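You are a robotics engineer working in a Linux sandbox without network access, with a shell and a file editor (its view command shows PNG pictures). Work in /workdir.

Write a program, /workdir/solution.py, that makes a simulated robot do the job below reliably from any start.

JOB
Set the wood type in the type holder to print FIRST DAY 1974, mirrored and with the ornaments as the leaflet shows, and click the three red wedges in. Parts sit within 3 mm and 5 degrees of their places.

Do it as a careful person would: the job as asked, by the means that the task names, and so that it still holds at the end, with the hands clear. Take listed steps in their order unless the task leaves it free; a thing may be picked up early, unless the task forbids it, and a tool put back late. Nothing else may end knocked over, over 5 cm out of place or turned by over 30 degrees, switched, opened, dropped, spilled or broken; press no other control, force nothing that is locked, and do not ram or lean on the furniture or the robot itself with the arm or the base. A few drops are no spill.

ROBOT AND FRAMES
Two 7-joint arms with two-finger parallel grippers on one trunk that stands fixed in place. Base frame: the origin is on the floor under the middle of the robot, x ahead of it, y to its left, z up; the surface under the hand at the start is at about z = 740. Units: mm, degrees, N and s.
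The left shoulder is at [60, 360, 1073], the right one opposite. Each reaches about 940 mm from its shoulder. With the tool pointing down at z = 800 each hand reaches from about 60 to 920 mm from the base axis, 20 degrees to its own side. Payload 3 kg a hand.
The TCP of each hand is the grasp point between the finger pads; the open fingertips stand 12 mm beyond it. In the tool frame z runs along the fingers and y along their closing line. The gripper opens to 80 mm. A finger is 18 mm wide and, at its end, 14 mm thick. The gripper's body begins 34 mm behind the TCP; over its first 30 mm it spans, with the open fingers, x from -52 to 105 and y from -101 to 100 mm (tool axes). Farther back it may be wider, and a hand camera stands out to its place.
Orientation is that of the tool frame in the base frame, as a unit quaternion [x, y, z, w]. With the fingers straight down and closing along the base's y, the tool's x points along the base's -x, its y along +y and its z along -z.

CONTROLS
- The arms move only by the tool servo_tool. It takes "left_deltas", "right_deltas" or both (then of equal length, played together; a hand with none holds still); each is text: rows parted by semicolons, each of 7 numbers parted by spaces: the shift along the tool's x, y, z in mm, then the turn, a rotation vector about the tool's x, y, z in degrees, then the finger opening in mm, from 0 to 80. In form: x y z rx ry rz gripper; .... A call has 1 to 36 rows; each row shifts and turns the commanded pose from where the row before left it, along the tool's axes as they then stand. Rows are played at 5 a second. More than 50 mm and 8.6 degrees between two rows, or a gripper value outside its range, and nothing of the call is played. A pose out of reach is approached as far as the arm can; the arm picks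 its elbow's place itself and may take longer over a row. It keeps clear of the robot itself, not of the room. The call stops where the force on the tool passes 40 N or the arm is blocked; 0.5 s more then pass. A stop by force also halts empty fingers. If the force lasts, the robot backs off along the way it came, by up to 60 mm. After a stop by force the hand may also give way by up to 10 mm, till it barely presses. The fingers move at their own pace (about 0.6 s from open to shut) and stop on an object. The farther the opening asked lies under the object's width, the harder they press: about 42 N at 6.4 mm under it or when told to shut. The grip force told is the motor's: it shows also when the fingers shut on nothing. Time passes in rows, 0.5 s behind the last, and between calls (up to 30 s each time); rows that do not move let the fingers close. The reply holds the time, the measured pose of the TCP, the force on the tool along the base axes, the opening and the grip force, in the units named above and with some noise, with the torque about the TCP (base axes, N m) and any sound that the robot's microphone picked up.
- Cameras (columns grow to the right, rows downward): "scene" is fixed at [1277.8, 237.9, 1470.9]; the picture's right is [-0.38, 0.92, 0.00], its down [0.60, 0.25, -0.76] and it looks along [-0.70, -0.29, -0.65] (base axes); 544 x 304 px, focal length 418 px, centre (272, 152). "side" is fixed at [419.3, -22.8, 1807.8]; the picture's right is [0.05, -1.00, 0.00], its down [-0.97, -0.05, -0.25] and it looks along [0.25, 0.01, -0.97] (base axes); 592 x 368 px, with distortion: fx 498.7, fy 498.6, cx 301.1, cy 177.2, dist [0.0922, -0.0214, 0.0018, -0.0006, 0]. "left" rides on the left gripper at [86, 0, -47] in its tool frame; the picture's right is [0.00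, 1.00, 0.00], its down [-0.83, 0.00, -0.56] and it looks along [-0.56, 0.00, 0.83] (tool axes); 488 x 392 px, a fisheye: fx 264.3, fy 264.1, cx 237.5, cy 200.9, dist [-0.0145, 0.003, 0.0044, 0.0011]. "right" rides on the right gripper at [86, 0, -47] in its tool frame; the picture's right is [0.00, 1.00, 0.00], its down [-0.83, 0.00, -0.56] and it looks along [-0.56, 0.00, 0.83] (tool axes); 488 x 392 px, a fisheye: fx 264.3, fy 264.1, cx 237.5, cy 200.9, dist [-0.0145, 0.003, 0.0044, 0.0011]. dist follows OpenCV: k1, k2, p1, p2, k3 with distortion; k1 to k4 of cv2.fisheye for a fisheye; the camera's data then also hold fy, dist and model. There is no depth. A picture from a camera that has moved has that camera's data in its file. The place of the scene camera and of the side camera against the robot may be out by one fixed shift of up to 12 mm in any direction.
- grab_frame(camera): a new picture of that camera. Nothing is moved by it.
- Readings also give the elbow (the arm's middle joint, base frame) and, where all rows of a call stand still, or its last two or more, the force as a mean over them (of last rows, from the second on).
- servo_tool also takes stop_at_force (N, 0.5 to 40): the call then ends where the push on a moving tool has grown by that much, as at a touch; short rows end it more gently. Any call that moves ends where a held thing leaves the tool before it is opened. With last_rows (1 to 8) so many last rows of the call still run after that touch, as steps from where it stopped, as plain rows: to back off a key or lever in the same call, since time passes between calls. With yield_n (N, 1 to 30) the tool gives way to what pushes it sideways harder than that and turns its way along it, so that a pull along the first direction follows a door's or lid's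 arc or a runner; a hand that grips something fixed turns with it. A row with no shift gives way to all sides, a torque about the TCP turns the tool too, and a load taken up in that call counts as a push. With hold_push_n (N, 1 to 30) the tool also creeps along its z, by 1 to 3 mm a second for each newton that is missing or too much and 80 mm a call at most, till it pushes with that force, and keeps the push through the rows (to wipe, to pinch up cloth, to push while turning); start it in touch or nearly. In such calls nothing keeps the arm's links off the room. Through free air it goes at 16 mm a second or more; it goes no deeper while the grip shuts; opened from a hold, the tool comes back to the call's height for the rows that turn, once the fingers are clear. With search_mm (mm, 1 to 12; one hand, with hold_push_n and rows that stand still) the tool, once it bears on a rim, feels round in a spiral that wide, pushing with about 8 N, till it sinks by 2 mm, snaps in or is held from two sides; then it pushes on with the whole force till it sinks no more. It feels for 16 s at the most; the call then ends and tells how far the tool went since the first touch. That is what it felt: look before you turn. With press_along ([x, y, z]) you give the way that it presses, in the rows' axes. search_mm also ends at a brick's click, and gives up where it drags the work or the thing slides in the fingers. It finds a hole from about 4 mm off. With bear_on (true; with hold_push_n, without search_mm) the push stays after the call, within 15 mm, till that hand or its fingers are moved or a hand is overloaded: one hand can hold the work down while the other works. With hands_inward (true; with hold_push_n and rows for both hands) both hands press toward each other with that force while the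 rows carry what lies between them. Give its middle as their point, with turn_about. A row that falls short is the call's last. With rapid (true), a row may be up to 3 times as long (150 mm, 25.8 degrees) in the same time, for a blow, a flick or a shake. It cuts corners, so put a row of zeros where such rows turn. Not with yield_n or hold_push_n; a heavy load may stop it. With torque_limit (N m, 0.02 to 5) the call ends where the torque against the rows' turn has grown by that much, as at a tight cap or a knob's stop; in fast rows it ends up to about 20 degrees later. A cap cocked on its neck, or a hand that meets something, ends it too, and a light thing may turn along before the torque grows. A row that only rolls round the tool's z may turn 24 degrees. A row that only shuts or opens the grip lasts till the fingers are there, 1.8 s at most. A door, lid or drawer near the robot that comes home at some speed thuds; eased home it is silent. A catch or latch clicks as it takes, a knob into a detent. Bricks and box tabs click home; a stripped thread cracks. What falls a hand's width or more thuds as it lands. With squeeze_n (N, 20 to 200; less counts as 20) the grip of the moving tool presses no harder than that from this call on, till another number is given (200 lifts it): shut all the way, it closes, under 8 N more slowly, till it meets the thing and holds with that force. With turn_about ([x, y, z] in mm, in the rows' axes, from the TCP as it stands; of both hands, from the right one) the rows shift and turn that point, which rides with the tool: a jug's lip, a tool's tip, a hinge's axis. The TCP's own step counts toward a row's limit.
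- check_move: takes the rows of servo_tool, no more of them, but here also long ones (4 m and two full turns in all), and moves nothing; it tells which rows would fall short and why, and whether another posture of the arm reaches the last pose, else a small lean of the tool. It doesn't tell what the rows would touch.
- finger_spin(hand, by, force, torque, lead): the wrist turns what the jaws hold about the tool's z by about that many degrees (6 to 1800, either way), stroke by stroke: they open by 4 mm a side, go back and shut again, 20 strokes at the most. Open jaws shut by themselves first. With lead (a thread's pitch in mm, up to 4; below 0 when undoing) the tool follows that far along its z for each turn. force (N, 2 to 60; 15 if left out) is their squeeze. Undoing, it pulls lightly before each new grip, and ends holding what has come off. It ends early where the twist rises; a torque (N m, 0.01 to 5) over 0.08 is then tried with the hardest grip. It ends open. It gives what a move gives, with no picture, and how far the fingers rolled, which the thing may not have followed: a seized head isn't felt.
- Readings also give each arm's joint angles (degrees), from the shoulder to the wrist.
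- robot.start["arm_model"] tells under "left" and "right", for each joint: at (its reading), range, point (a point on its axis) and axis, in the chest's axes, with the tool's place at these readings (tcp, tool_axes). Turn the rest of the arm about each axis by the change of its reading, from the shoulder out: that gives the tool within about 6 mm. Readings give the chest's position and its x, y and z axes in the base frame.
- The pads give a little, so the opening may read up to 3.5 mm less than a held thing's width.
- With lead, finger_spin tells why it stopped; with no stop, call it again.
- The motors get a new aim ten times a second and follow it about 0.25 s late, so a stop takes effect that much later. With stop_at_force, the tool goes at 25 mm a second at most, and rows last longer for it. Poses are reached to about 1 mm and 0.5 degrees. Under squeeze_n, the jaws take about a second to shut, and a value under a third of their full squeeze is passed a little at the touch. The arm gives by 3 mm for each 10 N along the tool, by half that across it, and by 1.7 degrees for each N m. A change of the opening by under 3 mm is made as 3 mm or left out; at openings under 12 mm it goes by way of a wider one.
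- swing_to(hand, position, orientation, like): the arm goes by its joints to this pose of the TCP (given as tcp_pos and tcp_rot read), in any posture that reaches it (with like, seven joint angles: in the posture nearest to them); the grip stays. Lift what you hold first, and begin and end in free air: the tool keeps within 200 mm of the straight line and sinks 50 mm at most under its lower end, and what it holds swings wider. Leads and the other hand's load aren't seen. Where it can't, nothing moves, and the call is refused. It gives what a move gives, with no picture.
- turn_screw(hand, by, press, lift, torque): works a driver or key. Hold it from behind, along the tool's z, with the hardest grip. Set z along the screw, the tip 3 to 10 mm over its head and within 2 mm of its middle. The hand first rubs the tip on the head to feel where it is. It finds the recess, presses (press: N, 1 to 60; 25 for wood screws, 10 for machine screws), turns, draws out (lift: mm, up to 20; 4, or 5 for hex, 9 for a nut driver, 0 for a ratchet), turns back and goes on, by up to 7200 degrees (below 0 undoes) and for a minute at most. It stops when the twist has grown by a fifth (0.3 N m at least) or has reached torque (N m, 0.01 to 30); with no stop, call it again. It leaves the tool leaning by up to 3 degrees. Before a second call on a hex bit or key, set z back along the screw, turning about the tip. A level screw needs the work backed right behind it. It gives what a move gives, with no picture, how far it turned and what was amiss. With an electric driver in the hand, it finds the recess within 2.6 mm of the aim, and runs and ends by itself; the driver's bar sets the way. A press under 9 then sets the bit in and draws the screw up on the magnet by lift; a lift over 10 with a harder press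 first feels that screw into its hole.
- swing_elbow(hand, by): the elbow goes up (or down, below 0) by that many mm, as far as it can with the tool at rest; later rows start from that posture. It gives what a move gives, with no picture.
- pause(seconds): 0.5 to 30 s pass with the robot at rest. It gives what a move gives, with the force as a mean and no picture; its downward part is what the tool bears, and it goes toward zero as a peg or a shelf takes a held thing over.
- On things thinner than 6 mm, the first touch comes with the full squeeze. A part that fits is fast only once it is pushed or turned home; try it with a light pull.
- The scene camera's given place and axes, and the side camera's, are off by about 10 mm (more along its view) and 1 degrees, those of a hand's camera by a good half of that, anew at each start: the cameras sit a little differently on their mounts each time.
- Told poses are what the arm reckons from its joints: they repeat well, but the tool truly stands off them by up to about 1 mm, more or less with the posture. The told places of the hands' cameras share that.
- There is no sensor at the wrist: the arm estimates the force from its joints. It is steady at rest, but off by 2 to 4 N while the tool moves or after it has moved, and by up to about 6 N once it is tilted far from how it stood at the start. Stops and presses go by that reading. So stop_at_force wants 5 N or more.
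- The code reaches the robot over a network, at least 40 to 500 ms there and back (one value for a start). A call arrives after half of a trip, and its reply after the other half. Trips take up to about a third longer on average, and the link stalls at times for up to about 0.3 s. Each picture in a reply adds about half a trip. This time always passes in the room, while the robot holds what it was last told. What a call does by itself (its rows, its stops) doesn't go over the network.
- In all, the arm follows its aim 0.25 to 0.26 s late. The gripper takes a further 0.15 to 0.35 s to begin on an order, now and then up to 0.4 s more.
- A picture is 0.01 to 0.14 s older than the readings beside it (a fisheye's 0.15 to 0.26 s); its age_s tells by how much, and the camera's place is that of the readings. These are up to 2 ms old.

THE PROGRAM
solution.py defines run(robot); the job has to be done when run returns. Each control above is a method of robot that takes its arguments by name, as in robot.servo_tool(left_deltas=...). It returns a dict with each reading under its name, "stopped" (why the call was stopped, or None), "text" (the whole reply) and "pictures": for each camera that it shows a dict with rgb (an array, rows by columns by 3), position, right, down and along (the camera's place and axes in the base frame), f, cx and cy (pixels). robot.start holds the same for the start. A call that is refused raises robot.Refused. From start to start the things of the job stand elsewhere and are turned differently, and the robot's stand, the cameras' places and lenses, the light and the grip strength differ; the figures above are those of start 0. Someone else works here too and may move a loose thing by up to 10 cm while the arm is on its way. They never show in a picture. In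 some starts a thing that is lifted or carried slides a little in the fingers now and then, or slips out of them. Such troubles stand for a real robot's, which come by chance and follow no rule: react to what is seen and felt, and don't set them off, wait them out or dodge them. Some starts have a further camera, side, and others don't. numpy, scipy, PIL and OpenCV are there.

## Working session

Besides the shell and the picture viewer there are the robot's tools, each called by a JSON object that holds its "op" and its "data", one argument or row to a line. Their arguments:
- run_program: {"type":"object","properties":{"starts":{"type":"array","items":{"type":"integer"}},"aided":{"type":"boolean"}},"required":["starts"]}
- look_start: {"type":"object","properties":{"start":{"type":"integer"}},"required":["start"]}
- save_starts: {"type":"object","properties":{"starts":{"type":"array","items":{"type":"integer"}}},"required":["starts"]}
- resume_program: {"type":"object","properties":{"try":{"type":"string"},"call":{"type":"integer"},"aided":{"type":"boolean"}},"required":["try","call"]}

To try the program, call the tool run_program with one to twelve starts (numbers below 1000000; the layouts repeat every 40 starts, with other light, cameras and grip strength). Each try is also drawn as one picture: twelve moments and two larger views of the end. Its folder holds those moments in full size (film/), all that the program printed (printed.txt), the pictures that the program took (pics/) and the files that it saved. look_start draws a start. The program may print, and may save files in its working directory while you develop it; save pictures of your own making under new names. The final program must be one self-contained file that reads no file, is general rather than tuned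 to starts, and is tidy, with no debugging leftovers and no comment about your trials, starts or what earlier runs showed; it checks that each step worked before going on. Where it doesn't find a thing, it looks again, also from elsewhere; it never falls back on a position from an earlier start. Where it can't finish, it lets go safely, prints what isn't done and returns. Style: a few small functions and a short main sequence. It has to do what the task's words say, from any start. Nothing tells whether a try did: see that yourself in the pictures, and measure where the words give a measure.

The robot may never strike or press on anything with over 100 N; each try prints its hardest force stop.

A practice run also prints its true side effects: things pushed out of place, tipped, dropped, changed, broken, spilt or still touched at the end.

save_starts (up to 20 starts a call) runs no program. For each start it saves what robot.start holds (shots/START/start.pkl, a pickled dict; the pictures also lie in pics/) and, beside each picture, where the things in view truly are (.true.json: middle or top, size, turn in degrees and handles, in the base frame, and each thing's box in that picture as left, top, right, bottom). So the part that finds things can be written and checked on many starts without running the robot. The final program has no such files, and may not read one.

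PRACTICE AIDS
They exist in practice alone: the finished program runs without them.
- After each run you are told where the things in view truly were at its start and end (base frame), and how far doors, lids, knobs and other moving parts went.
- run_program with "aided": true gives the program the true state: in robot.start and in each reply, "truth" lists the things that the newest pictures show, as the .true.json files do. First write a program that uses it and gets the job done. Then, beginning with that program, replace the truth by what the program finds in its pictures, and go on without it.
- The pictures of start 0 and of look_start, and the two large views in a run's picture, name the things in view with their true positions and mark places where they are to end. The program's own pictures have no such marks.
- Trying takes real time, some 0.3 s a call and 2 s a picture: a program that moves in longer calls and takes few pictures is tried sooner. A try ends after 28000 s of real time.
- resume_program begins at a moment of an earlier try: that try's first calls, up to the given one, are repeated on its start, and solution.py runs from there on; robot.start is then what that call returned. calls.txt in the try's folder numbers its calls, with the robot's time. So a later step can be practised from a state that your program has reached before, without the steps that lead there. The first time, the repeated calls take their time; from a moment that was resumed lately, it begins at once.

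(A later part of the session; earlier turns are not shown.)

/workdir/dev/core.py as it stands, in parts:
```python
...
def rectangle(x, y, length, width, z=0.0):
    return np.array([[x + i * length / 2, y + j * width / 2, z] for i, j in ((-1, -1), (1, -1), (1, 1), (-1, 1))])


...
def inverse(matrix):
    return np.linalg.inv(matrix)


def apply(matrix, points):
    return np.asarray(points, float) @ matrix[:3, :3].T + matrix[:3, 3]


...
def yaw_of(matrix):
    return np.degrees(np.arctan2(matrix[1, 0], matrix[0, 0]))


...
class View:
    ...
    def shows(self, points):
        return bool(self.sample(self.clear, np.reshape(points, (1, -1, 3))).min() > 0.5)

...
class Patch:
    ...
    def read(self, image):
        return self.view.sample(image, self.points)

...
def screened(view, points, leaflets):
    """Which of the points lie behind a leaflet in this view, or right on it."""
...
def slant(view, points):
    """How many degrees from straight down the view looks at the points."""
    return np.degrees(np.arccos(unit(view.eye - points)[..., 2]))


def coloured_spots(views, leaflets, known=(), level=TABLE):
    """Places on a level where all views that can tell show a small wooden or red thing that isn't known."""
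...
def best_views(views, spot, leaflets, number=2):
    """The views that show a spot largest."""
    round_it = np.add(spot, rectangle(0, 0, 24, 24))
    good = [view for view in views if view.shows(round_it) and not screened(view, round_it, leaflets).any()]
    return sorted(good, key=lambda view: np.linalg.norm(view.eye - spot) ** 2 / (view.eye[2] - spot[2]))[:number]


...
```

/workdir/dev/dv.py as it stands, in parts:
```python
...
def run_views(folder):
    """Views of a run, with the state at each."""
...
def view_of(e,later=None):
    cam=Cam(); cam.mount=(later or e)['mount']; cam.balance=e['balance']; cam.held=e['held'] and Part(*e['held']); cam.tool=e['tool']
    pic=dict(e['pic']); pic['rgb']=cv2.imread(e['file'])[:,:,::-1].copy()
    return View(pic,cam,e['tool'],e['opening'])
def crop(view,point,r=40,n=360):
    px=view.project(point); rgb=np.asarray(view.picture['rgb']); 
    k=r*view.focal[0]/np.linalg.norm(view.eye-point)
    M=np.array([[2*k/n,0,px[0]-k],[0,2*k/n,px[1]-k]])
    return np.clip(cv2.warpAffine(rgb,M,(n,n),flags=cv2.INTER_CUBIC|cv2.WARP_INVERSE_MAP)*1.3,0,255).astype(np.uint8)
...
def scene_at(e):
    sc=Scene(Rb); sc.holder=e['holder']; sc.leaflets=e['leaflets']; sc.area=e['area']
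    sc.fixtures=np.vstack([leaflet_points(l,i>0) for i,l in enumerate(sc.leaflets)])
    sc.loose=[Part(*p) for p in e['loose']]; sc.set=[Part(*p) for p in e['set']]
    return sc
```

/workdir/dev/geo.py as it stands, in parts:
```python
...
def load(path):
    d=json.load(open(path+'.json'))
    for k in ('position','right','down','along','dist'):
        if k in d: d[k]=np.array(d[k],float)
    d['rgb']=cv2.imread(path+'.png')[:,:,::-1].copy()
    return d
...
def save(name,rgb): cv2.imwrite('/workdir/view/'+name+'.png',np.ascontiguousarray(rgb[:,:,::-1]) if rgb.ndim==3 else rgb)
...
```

```bash
cd /workdir/runs/032_start124; sed -n "1,296p" debug.txt | grep -E "note|examined|leaflet|SETBACK|approach" | cut -c1-150
```

```text
  11 leaflet [821.46 -17.92  -0.19] -0.68
  11 leaflet [834.73 613.77  -1.96] -0.74
 104 leaflet [830.34 -11.6    1.49] -0.71
 105 leaflet [838.99 620.6   -0.72] -0.74
 117 note wedge [ 597.55 -219.15  750.2 ] yaw -170.1 up 1.00 misfit 0.06
 119 note wedge [ 811.88 -384.48  750.2 ] yaw 65.6 up 1.00 misfit 0.06
 120 note wedge [ 750.47 -150.51  750.2 ] yaw -1.5 up 1.00 misfit 0.05
 121 note wedge [671.98 680.2  750.2 ] yaw -149.8 up 1.00 misfit 0.28
 123 note horn [ 496.76 -588.3   750.2 ] yaw -66.5 up 1.00 misfit 0.34
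 131 note waves [ 443.3  -165.02  750.2 ] yaw 12.0 up 1.00 misfit 0.10
 140 note horn [ 674.97 -216.59  750.2 ] yaw 33.5 up 1.00 misfit 0.08
 148 note L [665.28 269.04 750.2 ] yaw 88.2 up 1.00 misfit 0.08
 154 note star [604.68 357.21 750.2 ] yaw 89.8 up 1.00 misfit 0.09
 162 note star [734.72 179.4  750.2 ] yaw 27.2 up 1.00 misfit 0.08
 169 note T [629.18 223.55 750.2 ] yaw 3.8 up 1.00 misfit 0.10
 174 note 1 [783.99 -49.56 750.2 ] yaw 29.5 up 1.00 misfit 0.10
 179 note 9 [819.52 291.6  750.2 ] yaw 168.7 up 1.00 misfit 0.10
 185 note 2 [ 784.79 -225.07  750.2 ] yaw -84.7 up 1.00 misfit 0.08
 192 note F [ 533.91 -159.97  750.2 ] yaw -32.7 up 1.00 misfit 0.10
 196 note I [780.9  189.45 750.2 ] yaw 136.5 up 1.00 misfit 0.09
 200 note E [ 665.25 -160.06  750.2 ] yaw -87.2 up 1.00 misfit 0.09
 201 note Y [811.89 234.26 750.2 ] yaw 126.1 up 1.00 misfit 0.09
 203 note D [470.09  -4.05 750.2 ] yaw 8.7 up 1.00 misfit 0.10
 204 note R [737.53 251.45 750.2 ] yaw -176.1 up 1.00 misfit 0.10
 206 note 4 [462.94 104.68 750.2 ] yaw -162.0 up 1.00 misfit 0.12
 207 note T [ 483.44 -456.27  750.2 ] yaw 94.0 up 1.00 misfit 0.41
 208 note S [544.99  95.59 750.2 ] yaw 2.8 up 1.00 misfit 0.12
 209 note 1 [784.35 754.57 750.2 ] yaw -132.2 up 1.00 misfit 0.14
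 210 note 9 [992.65 416.8  750.2 ] yaw -106.6 up 1.00 misfit 0.29
 211 note wedge [709.18 792.55 750.2 ] yaw 27.0 up 1.00 misfit 0.30
 211 note waves [ 980.77 -200.13  750.2 ] yaw 75.0 up 1.00 misfit 9.00
 212 note waves [903.1  425.49 750.2 ] yaw 90.0 up 1.00 misfit 9.00
 212 approach F right Grip(heading=180, pitch=0, roll=0.0, depth=4.9, ahead=0.0, aside=0.0)
 239 note F [ 533.86 -159.95  750.2 ] yaw -31.3 up 1.00 misfit 0.09
 274 approach I left Grip(heading=180, pitch=0, roll=0.0, depth=4.9, ahead=0.0, aside=0.0)
 284 note I [779.73 190.26 750.2 ] yaw 136.5 up 1.00 misfit 0.07
 317 approach R left Grip(heading=0, pitch=0, roll=0.0, depth=4.9, ahead=0.0, aside=0.0)
 323 note R [737.48 251.18 750.2 ] yaw -176.6 up 1.00 misfit 0.10
 353 approach S right Grip(heading=0, pitch=0, roll=0.0, depth=4.9, ahead=0.0, aside=0.0)
 363 note S [544.36  96.26 750.2 ] yaw 1.9 up 1.00 misfit 0.11
 398 approach T left Grip(heading=0, pitch=0, roll=0.0, depth=4.9, ahead=0.0, aside=0.0)
 407 note T [628.11 223.28 750.2 ] yaw 2.7 up 1.00 misfit 0.10
 438 approach D right Grip(heading=180, pitch=0, roll=0.0, depth=4.9, ahead=0.0, aside=0.0)
 450 note D [470.51  -3.67 750.2 ] yaw 7.1 up 1.00 misfit 0.09
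 494 examined A [782.69 760.28 748.6 ] yaw -12.7 up 0.00 misfit 0.23
 498 note A [782.69 760.28 748.6 ] yaw -12.7 up 0.00 misfit 0.23
```

```bash
cd /workdir/runs/032_start129; sed -n "520,539p" debug.txt | cut -c1-250
```

```text
 742 view 71 right elbow [294.0, -207.0, 1241.9]
 742 holder [676.21 -18.68 762.01] yaw -93.19 tilt [ 0.11 -0.03] share 0.93
 742 hold 7 change [-0.29  0.05  0.  ] [-0.  0. -0.] misfit 0.06
 742 hold 7 change [-1.69  0.06  1.16] [ 0.   -1.25 -0.  ] misfit 0.04
 742 aim 0.46 drop 5.16
 744   move r [641.75 -37.74 805.27] hd 87 err [ 0.65 -0.16 -0.07] w 19.6 F [-0.5 -0.4  0.5] t 603.00  
 745   move r [641.75 -37.74 805.27] hd 87 err [ 0.15 -0.16  0.13] w 19.6 F [-1.   0.4  1. ] t 604.60  
 747   move r [641.9  -37.9  783.44] hd 87 err [-0.6  -0.4  -0.04] w 19.6 F [ 0.1 -0.3  1.1] t 607.50 {'stop_at_force': 5} 
 751   move r [640.79 -47.4  783.42] hd 87 err [ 0.21  3.5  -0.02] w 19.6 F [ 0.7  1.9 -0.2] t 611.10 {'stop_at_force': 5} ["stopped in row 15 (right hand): the force on the tool changed by as much as was asked; the commanded pose now lies on the row
 751 closed at 1.99 holder z 762.01
 753   move r [641.09 -42.2  783.4 ] hd 87 err [ 0.51 -0.9  -0.2 ] w 19.6 F [ 0.3 -0.7  0. ] t 612.10  
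 754   move r [641.65 -42.23 783.2 ] hd 87 err [-0.55  0.73  0.1 ] w 19.6 F [ 0.5 -1.5  0. ] t 613.00  
 754 free 2.40
 755   move r [641.1 -41.5 783.3] hd 87 err [-0.1 -0.1  0. ] w 23.5 F [-0.6  0.4  0.5] t 614.00  ['stops so far: 1, the hardest at 40 N', 'stopped in row 3 (right hand): the force on the tool passed its limit at 40 N (the readings are from after the 
 756   move r [641.  -41.6 810. ] hd 87 err [-0.6 -0.5  0.2] w 23.5 F [ 0.4 -0.9  0.2] t 615.50  ['stops so far: 1, the hardest at 40 N']
 757   move r [644.08   3.98 810.  ] hd 87 err [-0.18  0.32 -0.4 ] w 23.5 F [-0.2 -1.4  0.9] t 616.90  ['stops so far: 1, the hardest at 40 N']
 758 view 72 right elbow [296.0, -209.7, 1242.0]
 758 holder [676.26 -18.83 762.29] yaw -93.20 tilt [0.06 0.02] share 0.89
 758 seat 7 [ 0.05 -0.36  0.  ] yaw 0.78 misfit 0.08
 758 approach 4 left Grip(heading=0, pitch=0, roll=0.0, depth=4.9, ahead=0.0, aside=0.0)
```

```bash
cd /workdir/runs; python - <<'EOF'
import glob,re,collections,numpy as np
D=collections.defaultdict(list);O=collections.defaultdict(list);S=collections.defaultdict(list)
for f in sorted(glob.glob('02[89]*/debug.txt')+glob.glob('03*/debug.txt')):
    L=open(f).read().split('\n'); kind=None
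    for i,l in enumerate(L):
        m=re.search(r'hold (\S+) change',l)
        if m: kind=m.group(1)
        m=re.search(r'aim \S+ drop (\S+)',l)
        if m: drop=float(m.group(1))
        m=re.search(r'closed at (\S+)',l)
        if m: D[kind].append(float(m.group(1)))
        if re.search(r' free ',l):
            F=re.search(r'F \[(.*?)\]',L[i+1]); F0=re.search(r'F \[(.*?)\]',L[i-1])
            if F and F0: O[kind].append(np.linalg.norm(np.array(F.group(1).split(),float)-np.array(F0.group(1).split(),float)))
        m=re.search(r'seat (\S+) \[(.*?)\] yaw (\S+) misfit (\S+)',l)
        if m: S[m.group(1)].append((drop,float(m.group(2).split()[0]),float(m.group(4))))
for k in D: print(k.ljust(5),'closed',np.sort(np.round(D[k],1))[[0,1,2,len(D[k])//2,-1]],'open dF',np.sort(np.round(O[k],1))[[len(O[k])//2,-3,-2,-1]],'seat x',np.sort([s[1] for s in S[k]])[[0,1,2,len(S[k])//2,-1]],'drop max',max(s[0] for s in S[k]))
print([ (k,s) for k in S for s in S[k] if s[0]>6.6])
EOF
```

```text
F     closed [-1.6 -0.8 -0.5  0.1  0.8] open dF [0.2 0.4 0.9 1.4] seat x [-1.9  -1.83 -1.76 -1.34 -0.14] drop max 6.63
I     closed [-2.5 -1.6 -1.2  0.4  1.5] open dF [0.4 2.4 2.4 2.5] seat x [-1.86 -1.67 -1.58 -0.52  2.73] drop max 7.5
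R     closed [-0.8 -0.7 -0.5  0.6  1.5] open dF [0.2 0.5 1.3 2.8] seat x [-2.61 -1.49 -1.36 -0.35  1.05] drop max 6.36
S     closed [0.5 0.6 0.8 1.7 3.3] open dF [0.2 1.4 1.5 2.2] seat x [-1.42 -0.64 -0.51 -0.13  1.05] drop max 6.83
T     closed [0.7 0.8 0.8 1.6 3.3] open dF [0.3 0.8 0.8 1.6] seat x [-0.78 -0.21 -0.2   0.58  1.29] drop max 6.52
D     closed [-2.4 -0.7 -0.4  0.2  1. ] open dF [2.3 4.1 4.6 5.7] seat x [-2.67 -2.3  -1.85 -1.05 -0.68] drop max 7.22
A     closed [-2.2  0.4  0.6  1.2  5.4] open dF [2.2 3.7 3.9 3.9] seat x [-4.32 -1.94 -1.2  -0.66  1.15] drop max 7.22
Y     closed [-0.4 -0.2  0.5  0.9  2.2] open dF [2.4 4.  4.5 4.9] seat x [-2.27 -1.21 -1.04 -0.64  0.02] drop max 6.54
horn  closed [-3.7  1.   1.1  1.5  2.2] open dF [3.1 3.8 4.1 4.3] seat x [-5.32 -1.41 -0.76 -0.17  1.3 ] drop max 7.76
star  closed [-0.2  0.1  0.1  2.   3.9] open dF [2.  3.1 4.3 4.4] seat x [-3.29 -2.33 -2.06 -0.43  1.77] drop max 6.6
1     closed [-1.4  0.1  0.1  0.6  1.4] open dF [2.4 3.5 3.5 3.5] seat x [-2.91 -2.01 -1.95 -1.02  0.03] drop max 6.49
9     closed [-3.3 -2.4 -0.2  1.4  2. ] open dF [3.  4.3 5.4 5.9] seat x [-3.97 -3.97 -2.67 -1.    0.62] drop max 6.54
7     closed [-0.2 -0.1  1.4  1.6  2.5] open dF [2.5 3.8 4.5 4.9] seat x [-2.21 -1.52 -0.2   0.05  0.97] drop max 6.28
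4     closed [0.8 1.  1.1 1.9 2.9] open dF [1.8 2.7 3.9 4.9] seat x [-0.97 -0.69 -0.56 -0.24  1.3 ] drop max 6.92
[('F', (6.63, -0.5, 0.09)), ('I', (6.65, -0.52, 0.08)), ('I', (7.5, -1.58, 0.1)), ('I', (7.41, -0.57, 0.06)), ('S', (6.83, 0.03, 0.12)), ('D', (6.61, -1.05, 0.11)), ('D', (7.22, -2.3, 0.09)), ('A', (6.62, -0.48, 0.12)), ('A', (7.22, -0.43, 0.08)), ('horn', (7.76, -1.41, 0.1)), ('horn', (7.34, 0.52, 0.13)), ('horn', (6.61, -0.21, 0.11)), ('4', (6.92, -0.97, 0.07)), ('waves', (7.03, 0.71, 0.12)), ('waves', (6.93, 0.1, 0.11)), ('wedge', (7.59, 0.2, 0.04)), ('wedge', (6.93, -0.03, 0.04))]
```

```bash
cd /workdir/runs/032_start137; n=$(grep -n "view 73" debug.txt | head -1 | cut -d: -f1); sed -n "$n,\$p" debug.txt | grep -E "examined|note horn" | cut -c1-120 | head -24; cd /workdir/dev; cat > t72.py <<'EOF'
from dv import *
L=run_views('/workdir/runs/032_start137')
r1=[crop(view_of(L[i]),np.array([728,100,768.]),50,250) for i in (63,69,75,76,77)]
L=run_views('/workdir/runs/032_start124')
vs=[view_of(e,L[40]) for e in L[2:20]]
sc=scene_at(L[40])
for spot in [(809,87,752),(807,10,752)]:
    print([(i,round(float(slant(v,np.array(spot,float)))),bool(v.shows(np.array(spot,float))),bool(screened(v,np.array([spot],float),sc.leaflets)[0])) for i,v in enumerate(vs) if slant(v,np.array(spot,float))<62])
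bv=best_views(vs,np.array([809,50,752.]),[],5)
r2=[crop(v,np.array([809,50,752.]),80,250) for v in bv]
save('a',np.vstack([np.hstack(r1),np.hstack(r2)]))
print(coloured_spots(vs,sc.leaflets).round())
EOF
python t72.py
```

```text
 981 examined horn [722.89 111.73 774.8 ] yaw 152.5 up -1.00 misfit 0.32
 984 note horn [722.89 111.73 774.8 ] yaw 152.5 up -1.00 misfit 0.32
1027 examined horn [723.37 111.74 774.8 ] yaw 153.4 up -1.00 misfit 0.32
1030 note horn [723.37 111.74 774.8 ] yaw 153.4 up -1.00 misfit 0.32
1065 examined horn [723.24 110.44 774.8 ] yaw 143.2 up -1.00 misfit 0.32
1068 note horn [723.75 111.63 771.06] yaw 147.5 up -0.84 misfit 0.24
1104 examined horn [722.91 111.67 774.8 ] yaw 151.4 up -1.00 misfit 0.32
1107 note horn [723.72 111.86 770.6 ] yaw 147.2 up -0.84 misfit 0.24
1146 examined horn [724.77 112.61 772.3 ] yaw 153.7 up 0.00 misfit 0.33
1150 note horn [724.77 112.61 772.3 ] yaw 153.7 up 0.00 misfit 0.33
1182 examined 2 [ 835.14 -124.76  750.2 ] yaw -84.7 up 1.00 misfit 0.11
1210 examined 7 [837.66 242.01 750.2 ] yaw 13.0 up 1.00 misfit 0.10
1277 note horn [1040.85  528.96  750.2 ] yaw 86.9 up 1.00 misfit 9.00
1297 examined horn [1027.75 -105.4   750.2 ] yaw -26.1 up 1.00 misfit 0.27
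1297 note horn [1027.75 -105.4   750.2 ] yaw -26.1 up 1.00 misfit 0.27
1354 examined horn [723.52 110.93 774.8 ] yaw 144.6 up -1.00 misfit 0.32
1356 note horn [723.52 110.93 774.8 ] yaw 144.6 up -1.00 misfit 0.32
1395 examined horn [723.44 113.06 774.8 ] yaw -22.3 up -1.00 misfit 0.32
1398 note horn [723.95 112.04 770.93] yaw -32.3 up -0.85 misfit 0.24
1424 examined star [672.51 269.02 750.2 ] yaw 115.9 up 1.00 misfit 0.10
1446 examined 4 [791.05 314.44 750.2 ] yaw 134.6 up 1.00 misfit 0.10
1471 examined 2 [ 834.93 -124.72  750.2 ] yaw -84.7 up 1.00 misfit 0.11
1500 examined 7 [837.68 241.98 750.2 ] yaw 13.3 up 1.00 misfit 0.11
1528 examined 1 [684.49 -25.23 750.2 ] yaw -94.2 up 1.00 misfit 0.10
[(3, 50, True, False), (4, 59, False, False), (7, 54, True, False), (8, 35, True, False), (12, 52, True, False), (13, 61, True, False), (16, 54, True, False), (17, 39, True, False)]
[(3, 57, True, False), (7, 56, True, False), (8, 42, True, False), (11, 60, True, False), (12, 44, True, False), (13, 57, False, False), (16, 54, True, False), (17, 36, True, False)]
[[ 600. -218.  753.]
 [ 820. -388.  753.]
 [ 674.  670.  753.]
 [ 750. -154.  753.]
 [ 496. -580.  753.]
 [ 442. -182.  753.]
 [ 668. -222.  753.]
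 [ 598.  352.  753.]
 [ 662.  262.  753.]
 [ 806.  228.  753.]
 [ 730.  174.  753.]
 [ 628.  220.  753.]
 [ 806.   82.  753.]
 [ 816.  286.  753.]
 [ 786. -228.  753.]
 [ 530. -162.  753.]
 [ 778.  -50.  753.]
 [ 778.  188.  753.]
 [ 660. -160.  753.]
 [ 806.    8.  753.]
 [ 468.   -4.  753.]
 [ 732.  244.  753.]
 [ 460.  104.  753.]
 [1012. -440.  753.]
 [ 474. -446.  753.]
 [ 780.  748.  753.]
 [ 544.   90.  753.]
 [ 692.  748.  753.]
 [1002.  406.  753.]
 [ 918.  414.  753.]
 [ 996. -202.  753.]
 [ 918. -212.  753.]
 [ 352.  210.  753.]]
```

View /workdir/view/a.png

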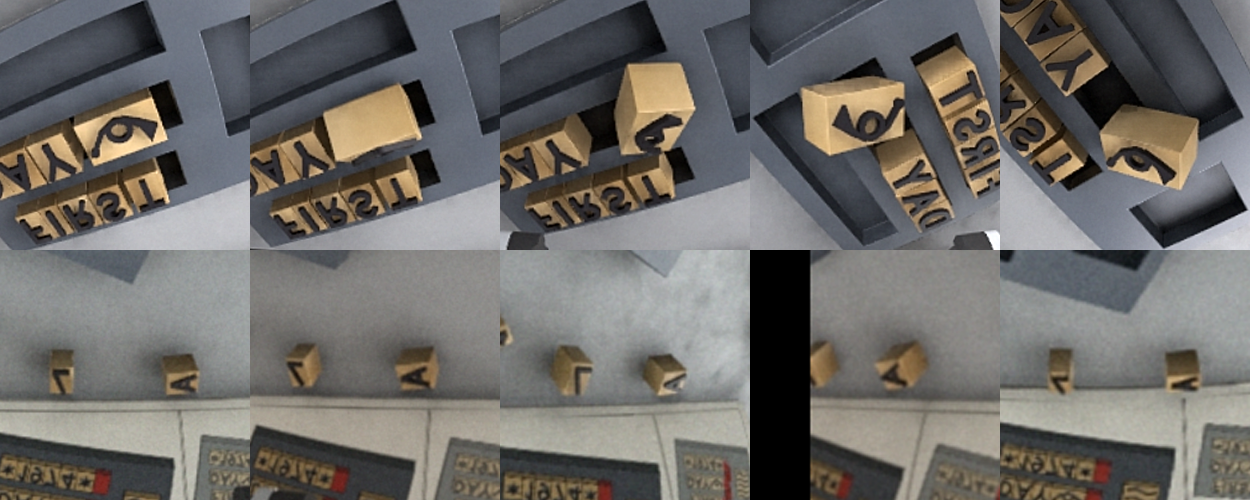

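```bash
cd /workdir/dev; cat > t73.py <<'EOF'
from dv import *
L=run_views('/workdir/runs/032_start124')
vs=[view_of(e,L[40]) if e['hand']==L[40]['hand'] else None for e in L[2:20]]
vs=[]
for e in L[2:20]:
    e=dict(e); e['mount']=L[40]['mounts'][e['hand']]; vs.append(view_of(e))
sc=scene_at(L[40])
print([(l[:3,3],yaw_of(l)) for l in sc.leaflets])
sp=coloured_spots(vs,sc.leaflets)
for s in sp:
    if s[0]>770:
        r=np.add(s,rectangle(0,0,24,24))
        print(s,len(best_views(vs,s,sc.leaflets)),apply(inverse(sc.leaflets[0]),r)[:,0].max())
EOF
python t73.py; python - <<'EOF'
import glob,json,numpy as np
t=json.load(open(glob.glob('/workdir/shots/4/pics/*scene.true.json')[0])); t=t if isinstance(t,list) else t['things']
print([x['name'] for x in t])
EOF
```

```text
[(array([833.34, -11.52, 745.2 ]), np.float64(1.491312984450826)), (array([841.99, 620.56, 745.2 ]), np.float64(-0.7209663221955568))]
[ 820. -388.  753.] 2 -13.27558562899992
[810. 232. 753.] 2 -7.958947769365182
[808.  84. 753.] 2 -13.026131030544889
[782. -50. 753.] 2 -38.55534286977502
[818. 290. 753.] 2 0.2741500368281322
[ 786. -228.  753.] 2 -39.10429301981469
[778. 188. 753.] 2 -36.6540741536088
[810.  10. 753.] 0 -12.962526464033203
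[1012. -440.  753.] 2 151.7729615615293
[782. 748. 753.] 2 -20.569505940292856
[1004.  408.  753.] 2 163.95987410384583
[ 996. -202.  753.] 1 143.28544548928892
[ 918. -212.  753.] 0 75.53295793695816
[904. 428. 753.] 2 77.83744038916643
['type holder', 'letter f type', 'letter i type', 'letter r type', 'letter s type', 'letter t type', 'letter d type', 'letter a type', 'letter y type', 'post horn type', 'star type', 'figure one type', 'figure nine type', 'figure seven type', 'figure four type', 'star type']
```

```bash
cd /workdir/dev; cat t20.py | head -50; ls *.pkl *.json 2>/dev/null
```

```text
from dv import *
Ls=pickle.load(open('layouts.pkl','rb'))
class Rb:
    start=pickle.load(open('/workdir/shots/0/start.pkl','rb'))
def scene_of(s):
    H,parts,B=Ls[s]; sc=Scene(Rb); b=B[0] if B[0] is not None else sheet_pose(830,0,0)
    b=sheet_pose(b[0,3]-3,b[1,3],0); o=B[1] if B[1] is not None and B[1][1,3]>b[1,3]+550 else shifted(b,(5,630,0))
    sc.leaflets=[b,o]; sc.fixtures=np.vstack([leaflet_points(b,0),leaflet_points(o,1)]); sc.holder=H; sc.loose=[Part(p.kind,p.pose) for p in parts]
    sc.area=cv2.convexHull(np.float32([p.middle[:2] for p in parts]+[H[:2,3]])); return sc
def fmt(g): return 'h%.0f p%.0f r%.0f d%.0f a%.0f s%.0f'%(wrapped(g.heading,90),g.pitch,g.roll,g.depth,g.ahead,g.aside)
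if __name__=='__main__':
  for s in map(int,sys.argv[1:]) if sys.argv[1:] else range(40):
    sc=scene_of(s); t=time.time(); out=[]; nd=0;nf=0
    for pl in places():
        if not settings(sc,pl): out.append('NOSET:'+pl.kind); continue
        c=[p for p in sc.loose if p.kind==pl.kind]
        if not c: continue
        p=c[0]; plan=None
        for c_,h,g in ways_to_take(sc,p,pl):
            h.opening=g.opening(p)
            if route(sc,h,h.park,above(g.tool(p))): plan=g; break
        if plan is None: out.append('NOPICK:%s%s yaw %d dleaf %s'%(p.kind,p.middle[:2],yaw_of(p.pose),p.middle[:2]-sc.leaflets[0][:2,3]))
        elif g in SETTING_GRIPS: nd+=1
        else:
            nf+=1; T=g.tool(p); mg=margins(h,T,h.opening,round_about(sc.obstacles(without=p),p.middle))
            sc.loose.remove(p); h.held=Part(p.kind,inverse(g.hold(p)))
            if next(stopovers(sc,h,pl),None) is None: out.append('NOSTOP')
            h.held=None; sc.loose.append(p)
            if g not in SQUARE_GRIPS: out.append('%s(%s l%.0f c%.0f b%.0f)'%(p.kind,fmt(g),*mg,g.bite(p)))
        sc.loose.remove(p); sc.set.append(pl)
    print(s,nd,nf,'%.0fs'%(time.time()-t),*out,flush=True)
ba.pkl
cal0.pkl
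cal_12.pkl
cal_16.pkl
cal_32.pkl
cal_33.pkl
cal_5.pkl
fits0.pkl
fits1.pkl
layouts.pkl
```

```bash
cd /workdir/dev; python - <<'EOF'
from dv import *
Ls=pickle.load(open('layouts.pkl','rb'))
for s in range(40):
    H,parts,B=Ls[s]; b,o=B
    if b is None: print(s,'no'); continue
    P=np.array([apply(inverse(b),p.middle) for p in parts]); front=P[np.abs(P[:,1])<225]
    print(s,len(parts),'own',b[:2,3].round(),'other dy',None if o is None else (o[:2,3]-b[:2,3]).round(),'max y',P[:,1].max().round(),'min y',P[:,1].min().round(),'nearest sheet',front[:,0].max().round())
EOF
grep -h "leaflet" ../runs/0[23][0-9]*/debug.txt | awk '$1>60' | paste - - | cut -c1-110 | tail -32
```

```text
0 15 own [836. -11.] other dy [  7. 632.] max y 381.0 min y -370.0 nearest sheet -31.0
1 15 own [841. 187.] other dy [ 10. 637.] max y 349.0 min y -357.0 nearest sheet -34.0
2 15 own [830.  38.] other dy [ 17. 638.] max y 338.0 min y -298.0 nearest sheet -47.0
3 15 own [890. 140.] other dy [-1.  0.] max y 258.0 min y -205.0 nearest sheet -34.0
4 15 own [839. -10.] other dy [ 2. -0.] max y 368.0 min y -207.0 nearest sheet -27.0
5 15 own [930. 165.] other dy [  3. 658.] max y 376.0 min y -260.0 nearest sheet -87.0
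6 15 own [875. 166.] other dy [ 27. 668.] max y 365.0 min y -389.0 nearest sheet -35.0
7 15 own [836. -10.] other dy [ 7. -1.] max y 375.0 min y -200.0 nearest sheet -46.0
8 15 own [830.  93.] other dy [134. 394.] max y 349.0 min y -390.0 nearest sheet -45.0
9 15 own [837. -14.] other dy [  4. 638.] max y 377.0 min y -310.0 nearest sheet -93.0
10 no
11 15 own [840. -10.] other dy [ 106. -314.] max y 363.0 min y -326.0 nearest sheet -51.0
12 15 own [820. -17.] other dy [ 12. 684.] max y 387.0 min y -324.0 nearest sheet -38.0
13 15 own [825. 148.] other dy [ 18. 576.] max y 291.0 min y -429.0 nearest sheet -37.0
14 15 own [836.  -6.] other dy [ -1. 623.] max y 375.0 min y -301.0 nearest sheet -56.0
15 15 own [842. 191.] other dy [ 0. -1.] max y 344.0 min y -383.0 nearest sheet -29.0
16 15 own [830.  77.] other dy [ 10. 646.] max y 342.0 min y -379.0 nearest sheet -38.0
17 15 own [890.  90.] other dy [ 108. -303.] max y 392.0 min y -357.0 nearest sheet -45.0
18 15 own [836.  91.] other dy [ 3. -2.] max y 385.0 min y -285.0 nearest sheet -35.0
19 15 own [821. 183.] other dy [ 140. -274.] max y 291.0 min y -344.0 nearest sheet -29.0
20 15 own [828. -35.] other dy [ 17. 664.] max y 362.0 min y -225.0 nearest sheet -45.0
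21 15 own [893.  92.] other dy [ 110. -293.] max y 373.0 min y -344.0 nearest sheet -35.0
22 15 own [838.  -9.] other dy [134. 398.] max y 376.0 min y -234.0 nearest sheet -36.0
23 15 own [832.   4.] other dy [  9. 613.] max y 341.0 min y -358.0 nearest sheet -32.0
24 15 own [837. 139.] other dy None max y 336.0 min y -220.0 nearest sheet -32.0
25 15 own [840. 142.] other dy [ 0. -2.] max y 350.0 min y -301.0 nearest sheet -85.0
26 15 own [825. 106.] other dy [ 16. 619.] max y 281.0 min y -298.0 nearest sheet -42.0
27 15 own [869. 141.] other dy [ 22. 634.] max y 337.0 min y -367.0 nearest sheet -42.0
28 15 own [839.  88.] other dy [ -1. 632.] max y 321.0 min y -303.0 nearest sheet -30.0
29 15 own [891.  42.] other dy [-13.  -2.] max y 362.0 min y -285.0 nearest sheet -61.0
30 15 own [838. -11.] other dy [  2. 634.] max y 310.0 min y -310.0 nearest sheet -60.0
31 15 own [825.  93.] other dy [ 20. 632.] max y 279.0 min y -354.0 nearest sheet -58.0
32 15 own [838. 192.] other dy [ 126. -291.] max y 362.0 min y -250.0 nearest sheet -60.0
33 15 own [889. 139.] other dy [  1. 628.] max y 303.0 min y -326.0 nearest sheet -55.0
34 15 own [838.  39.] other dy [142. 406.] max y 289.0 min y -382.0 nearest sheet -30.0
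35 15 own [841. -12.] other dy [139. 404.] max y 378.0 min y -300.0 nearest sheet -63.0
36 15 own [888. 140.] other dy [ 103. -292.] max y 362.0 min y -291.0 nearest sheet -31.0
37 15 own [889. 143.] other dy [ 2. -1.] max y 284.0 min y -314.0 nearest sheet -33.0
38 15 own [823.  43.] other dy [ 120. -296.] max y 360.0 min y -365.0 nearest sheet -34.0
39 15 own [878.  61.] other dy None max y 266.0 min y -379.0 nearest sheet -35.0
  87 leaflet [830.47 -10.15   1.21] -0.75	  88 leaflet [837.49 620.54  -0.03] -0.67
  81 leaflet [882.18 138.6    0.96] -0.78	  81 leaflet [887.12 769.    -0.11] -0.75
  88 leaflet [884.42 139.4   -0.26] -0.78	  88 leaflet [884.56 767.27  -0.29] -0.72
  83 leaflet [829.87 -10.76   1.19] -0.78	  83 leaflet [840.08 622.2   -0.64] -0.75
 108 leaflet [884.13 139.48   0.26] -0.78	 108 leaflet [884.95 768.01  -0.44] -0.74
 121 leaflet [884.03 139.47  -0.28] -0.78	 122 leaflet [885.85 768.1   -0.7 ] -0.73
  99 leaflet [831.34 -10.62   1.39] -0.71	 101 leaflet [839.77 621.65  -0.2 ] -0.71
 102 leaflet [829.55 -10.59   1.53] -0.74	 103 leaflet [838.23 620.88  -0.24] -0.67
  91 leaflet [824.23  77.13   0.6 ] -0.81	  92 leaflet [836.56 721.64  -0.02] -0.74
  94 leaflet [882.83 138.82   0.69] -0.78	  95 leaflet [884.93 767.04  -0.54] -0.74
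 125 leaflet [830.8  -10.46   1.47] -0.71	 125 leaflet [840.04 621.51  -0.47] -0.71
 122 leaflet [830.1  -10.82   1.35] -0.75	 123 leaflet [838.3  620.47  -0.15] -0.67
 114 leaflet [824.51  77.2    0.42] -0.81	 115 leaflet [837.93 721.96  -0.22] -0.75
 112 leaflet [880.97  90.79   1.39] -0.79	 112 leaflet [887.51 723.7   -0.35] -0.72
 116 leaflet [884.88 141.69   0.03] -0.76	 117 leaflet [887.26 773.02  -0.65] -0.72
 110 leaflet [868.68 165.59   1.77] -0.81	 110 leaflet [883.34 819.03  -0.15] -0.77
  73 leaflet [830.54 -10.31   1.42] -0.77	  74 leaflet [836.76 622.18  -0.53] -0.75
  72 leaflet [810.4  -16.37   0.22] -0.74	  73 leaflet [837.34 671.97  -0.46] -0.73
 106 leaflet [819.31 147.3    0.36] -0.79	 107 leaflet [836.01 720.77  -0.78] -0.75
 112 leaflet [832.05 140.7    0.54] -0.79	 113 leaflet [834.44 770.06  -0.21] -0.70
 101 leaflet [882.76  39.54   1.07] -0.81	 102 leaflet [889.24 671.99  -0.48] -0.75
 101 leaflet [869.59  60.33   3.15] -0.81	 102 leaflet [889.38 672.26  -0.74] -0.74
 104 leaflet [830.34 -11.6    1.49] -0.71	 105 leaflet [838.99 620.6   -0.72] -0.74
  87 leaflet [827.99 -15.05   1.52] -0.75	  88 leaflet [839.27 619.38  -4.15] -0.62
  92 leaflet [833.54  -3.78  -0.07] -0.78	  94 leaflet [837.35 622.49  -0.46] -0.76
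  89 leaflet [834.44 190.23   0.01] -0.79	  90 leaflet [838.58 820.18  -0.35] -0.74
 105 leaflet [884.08  89.56   0.15] -0.74	 106 leaflet [889.82 721.59  -0.58] -0.71
 105 leaflet [822.35  38.17   1.15] -0.78	 107 leaflet [835.4  670.48  -0.8 ] -0.73
```

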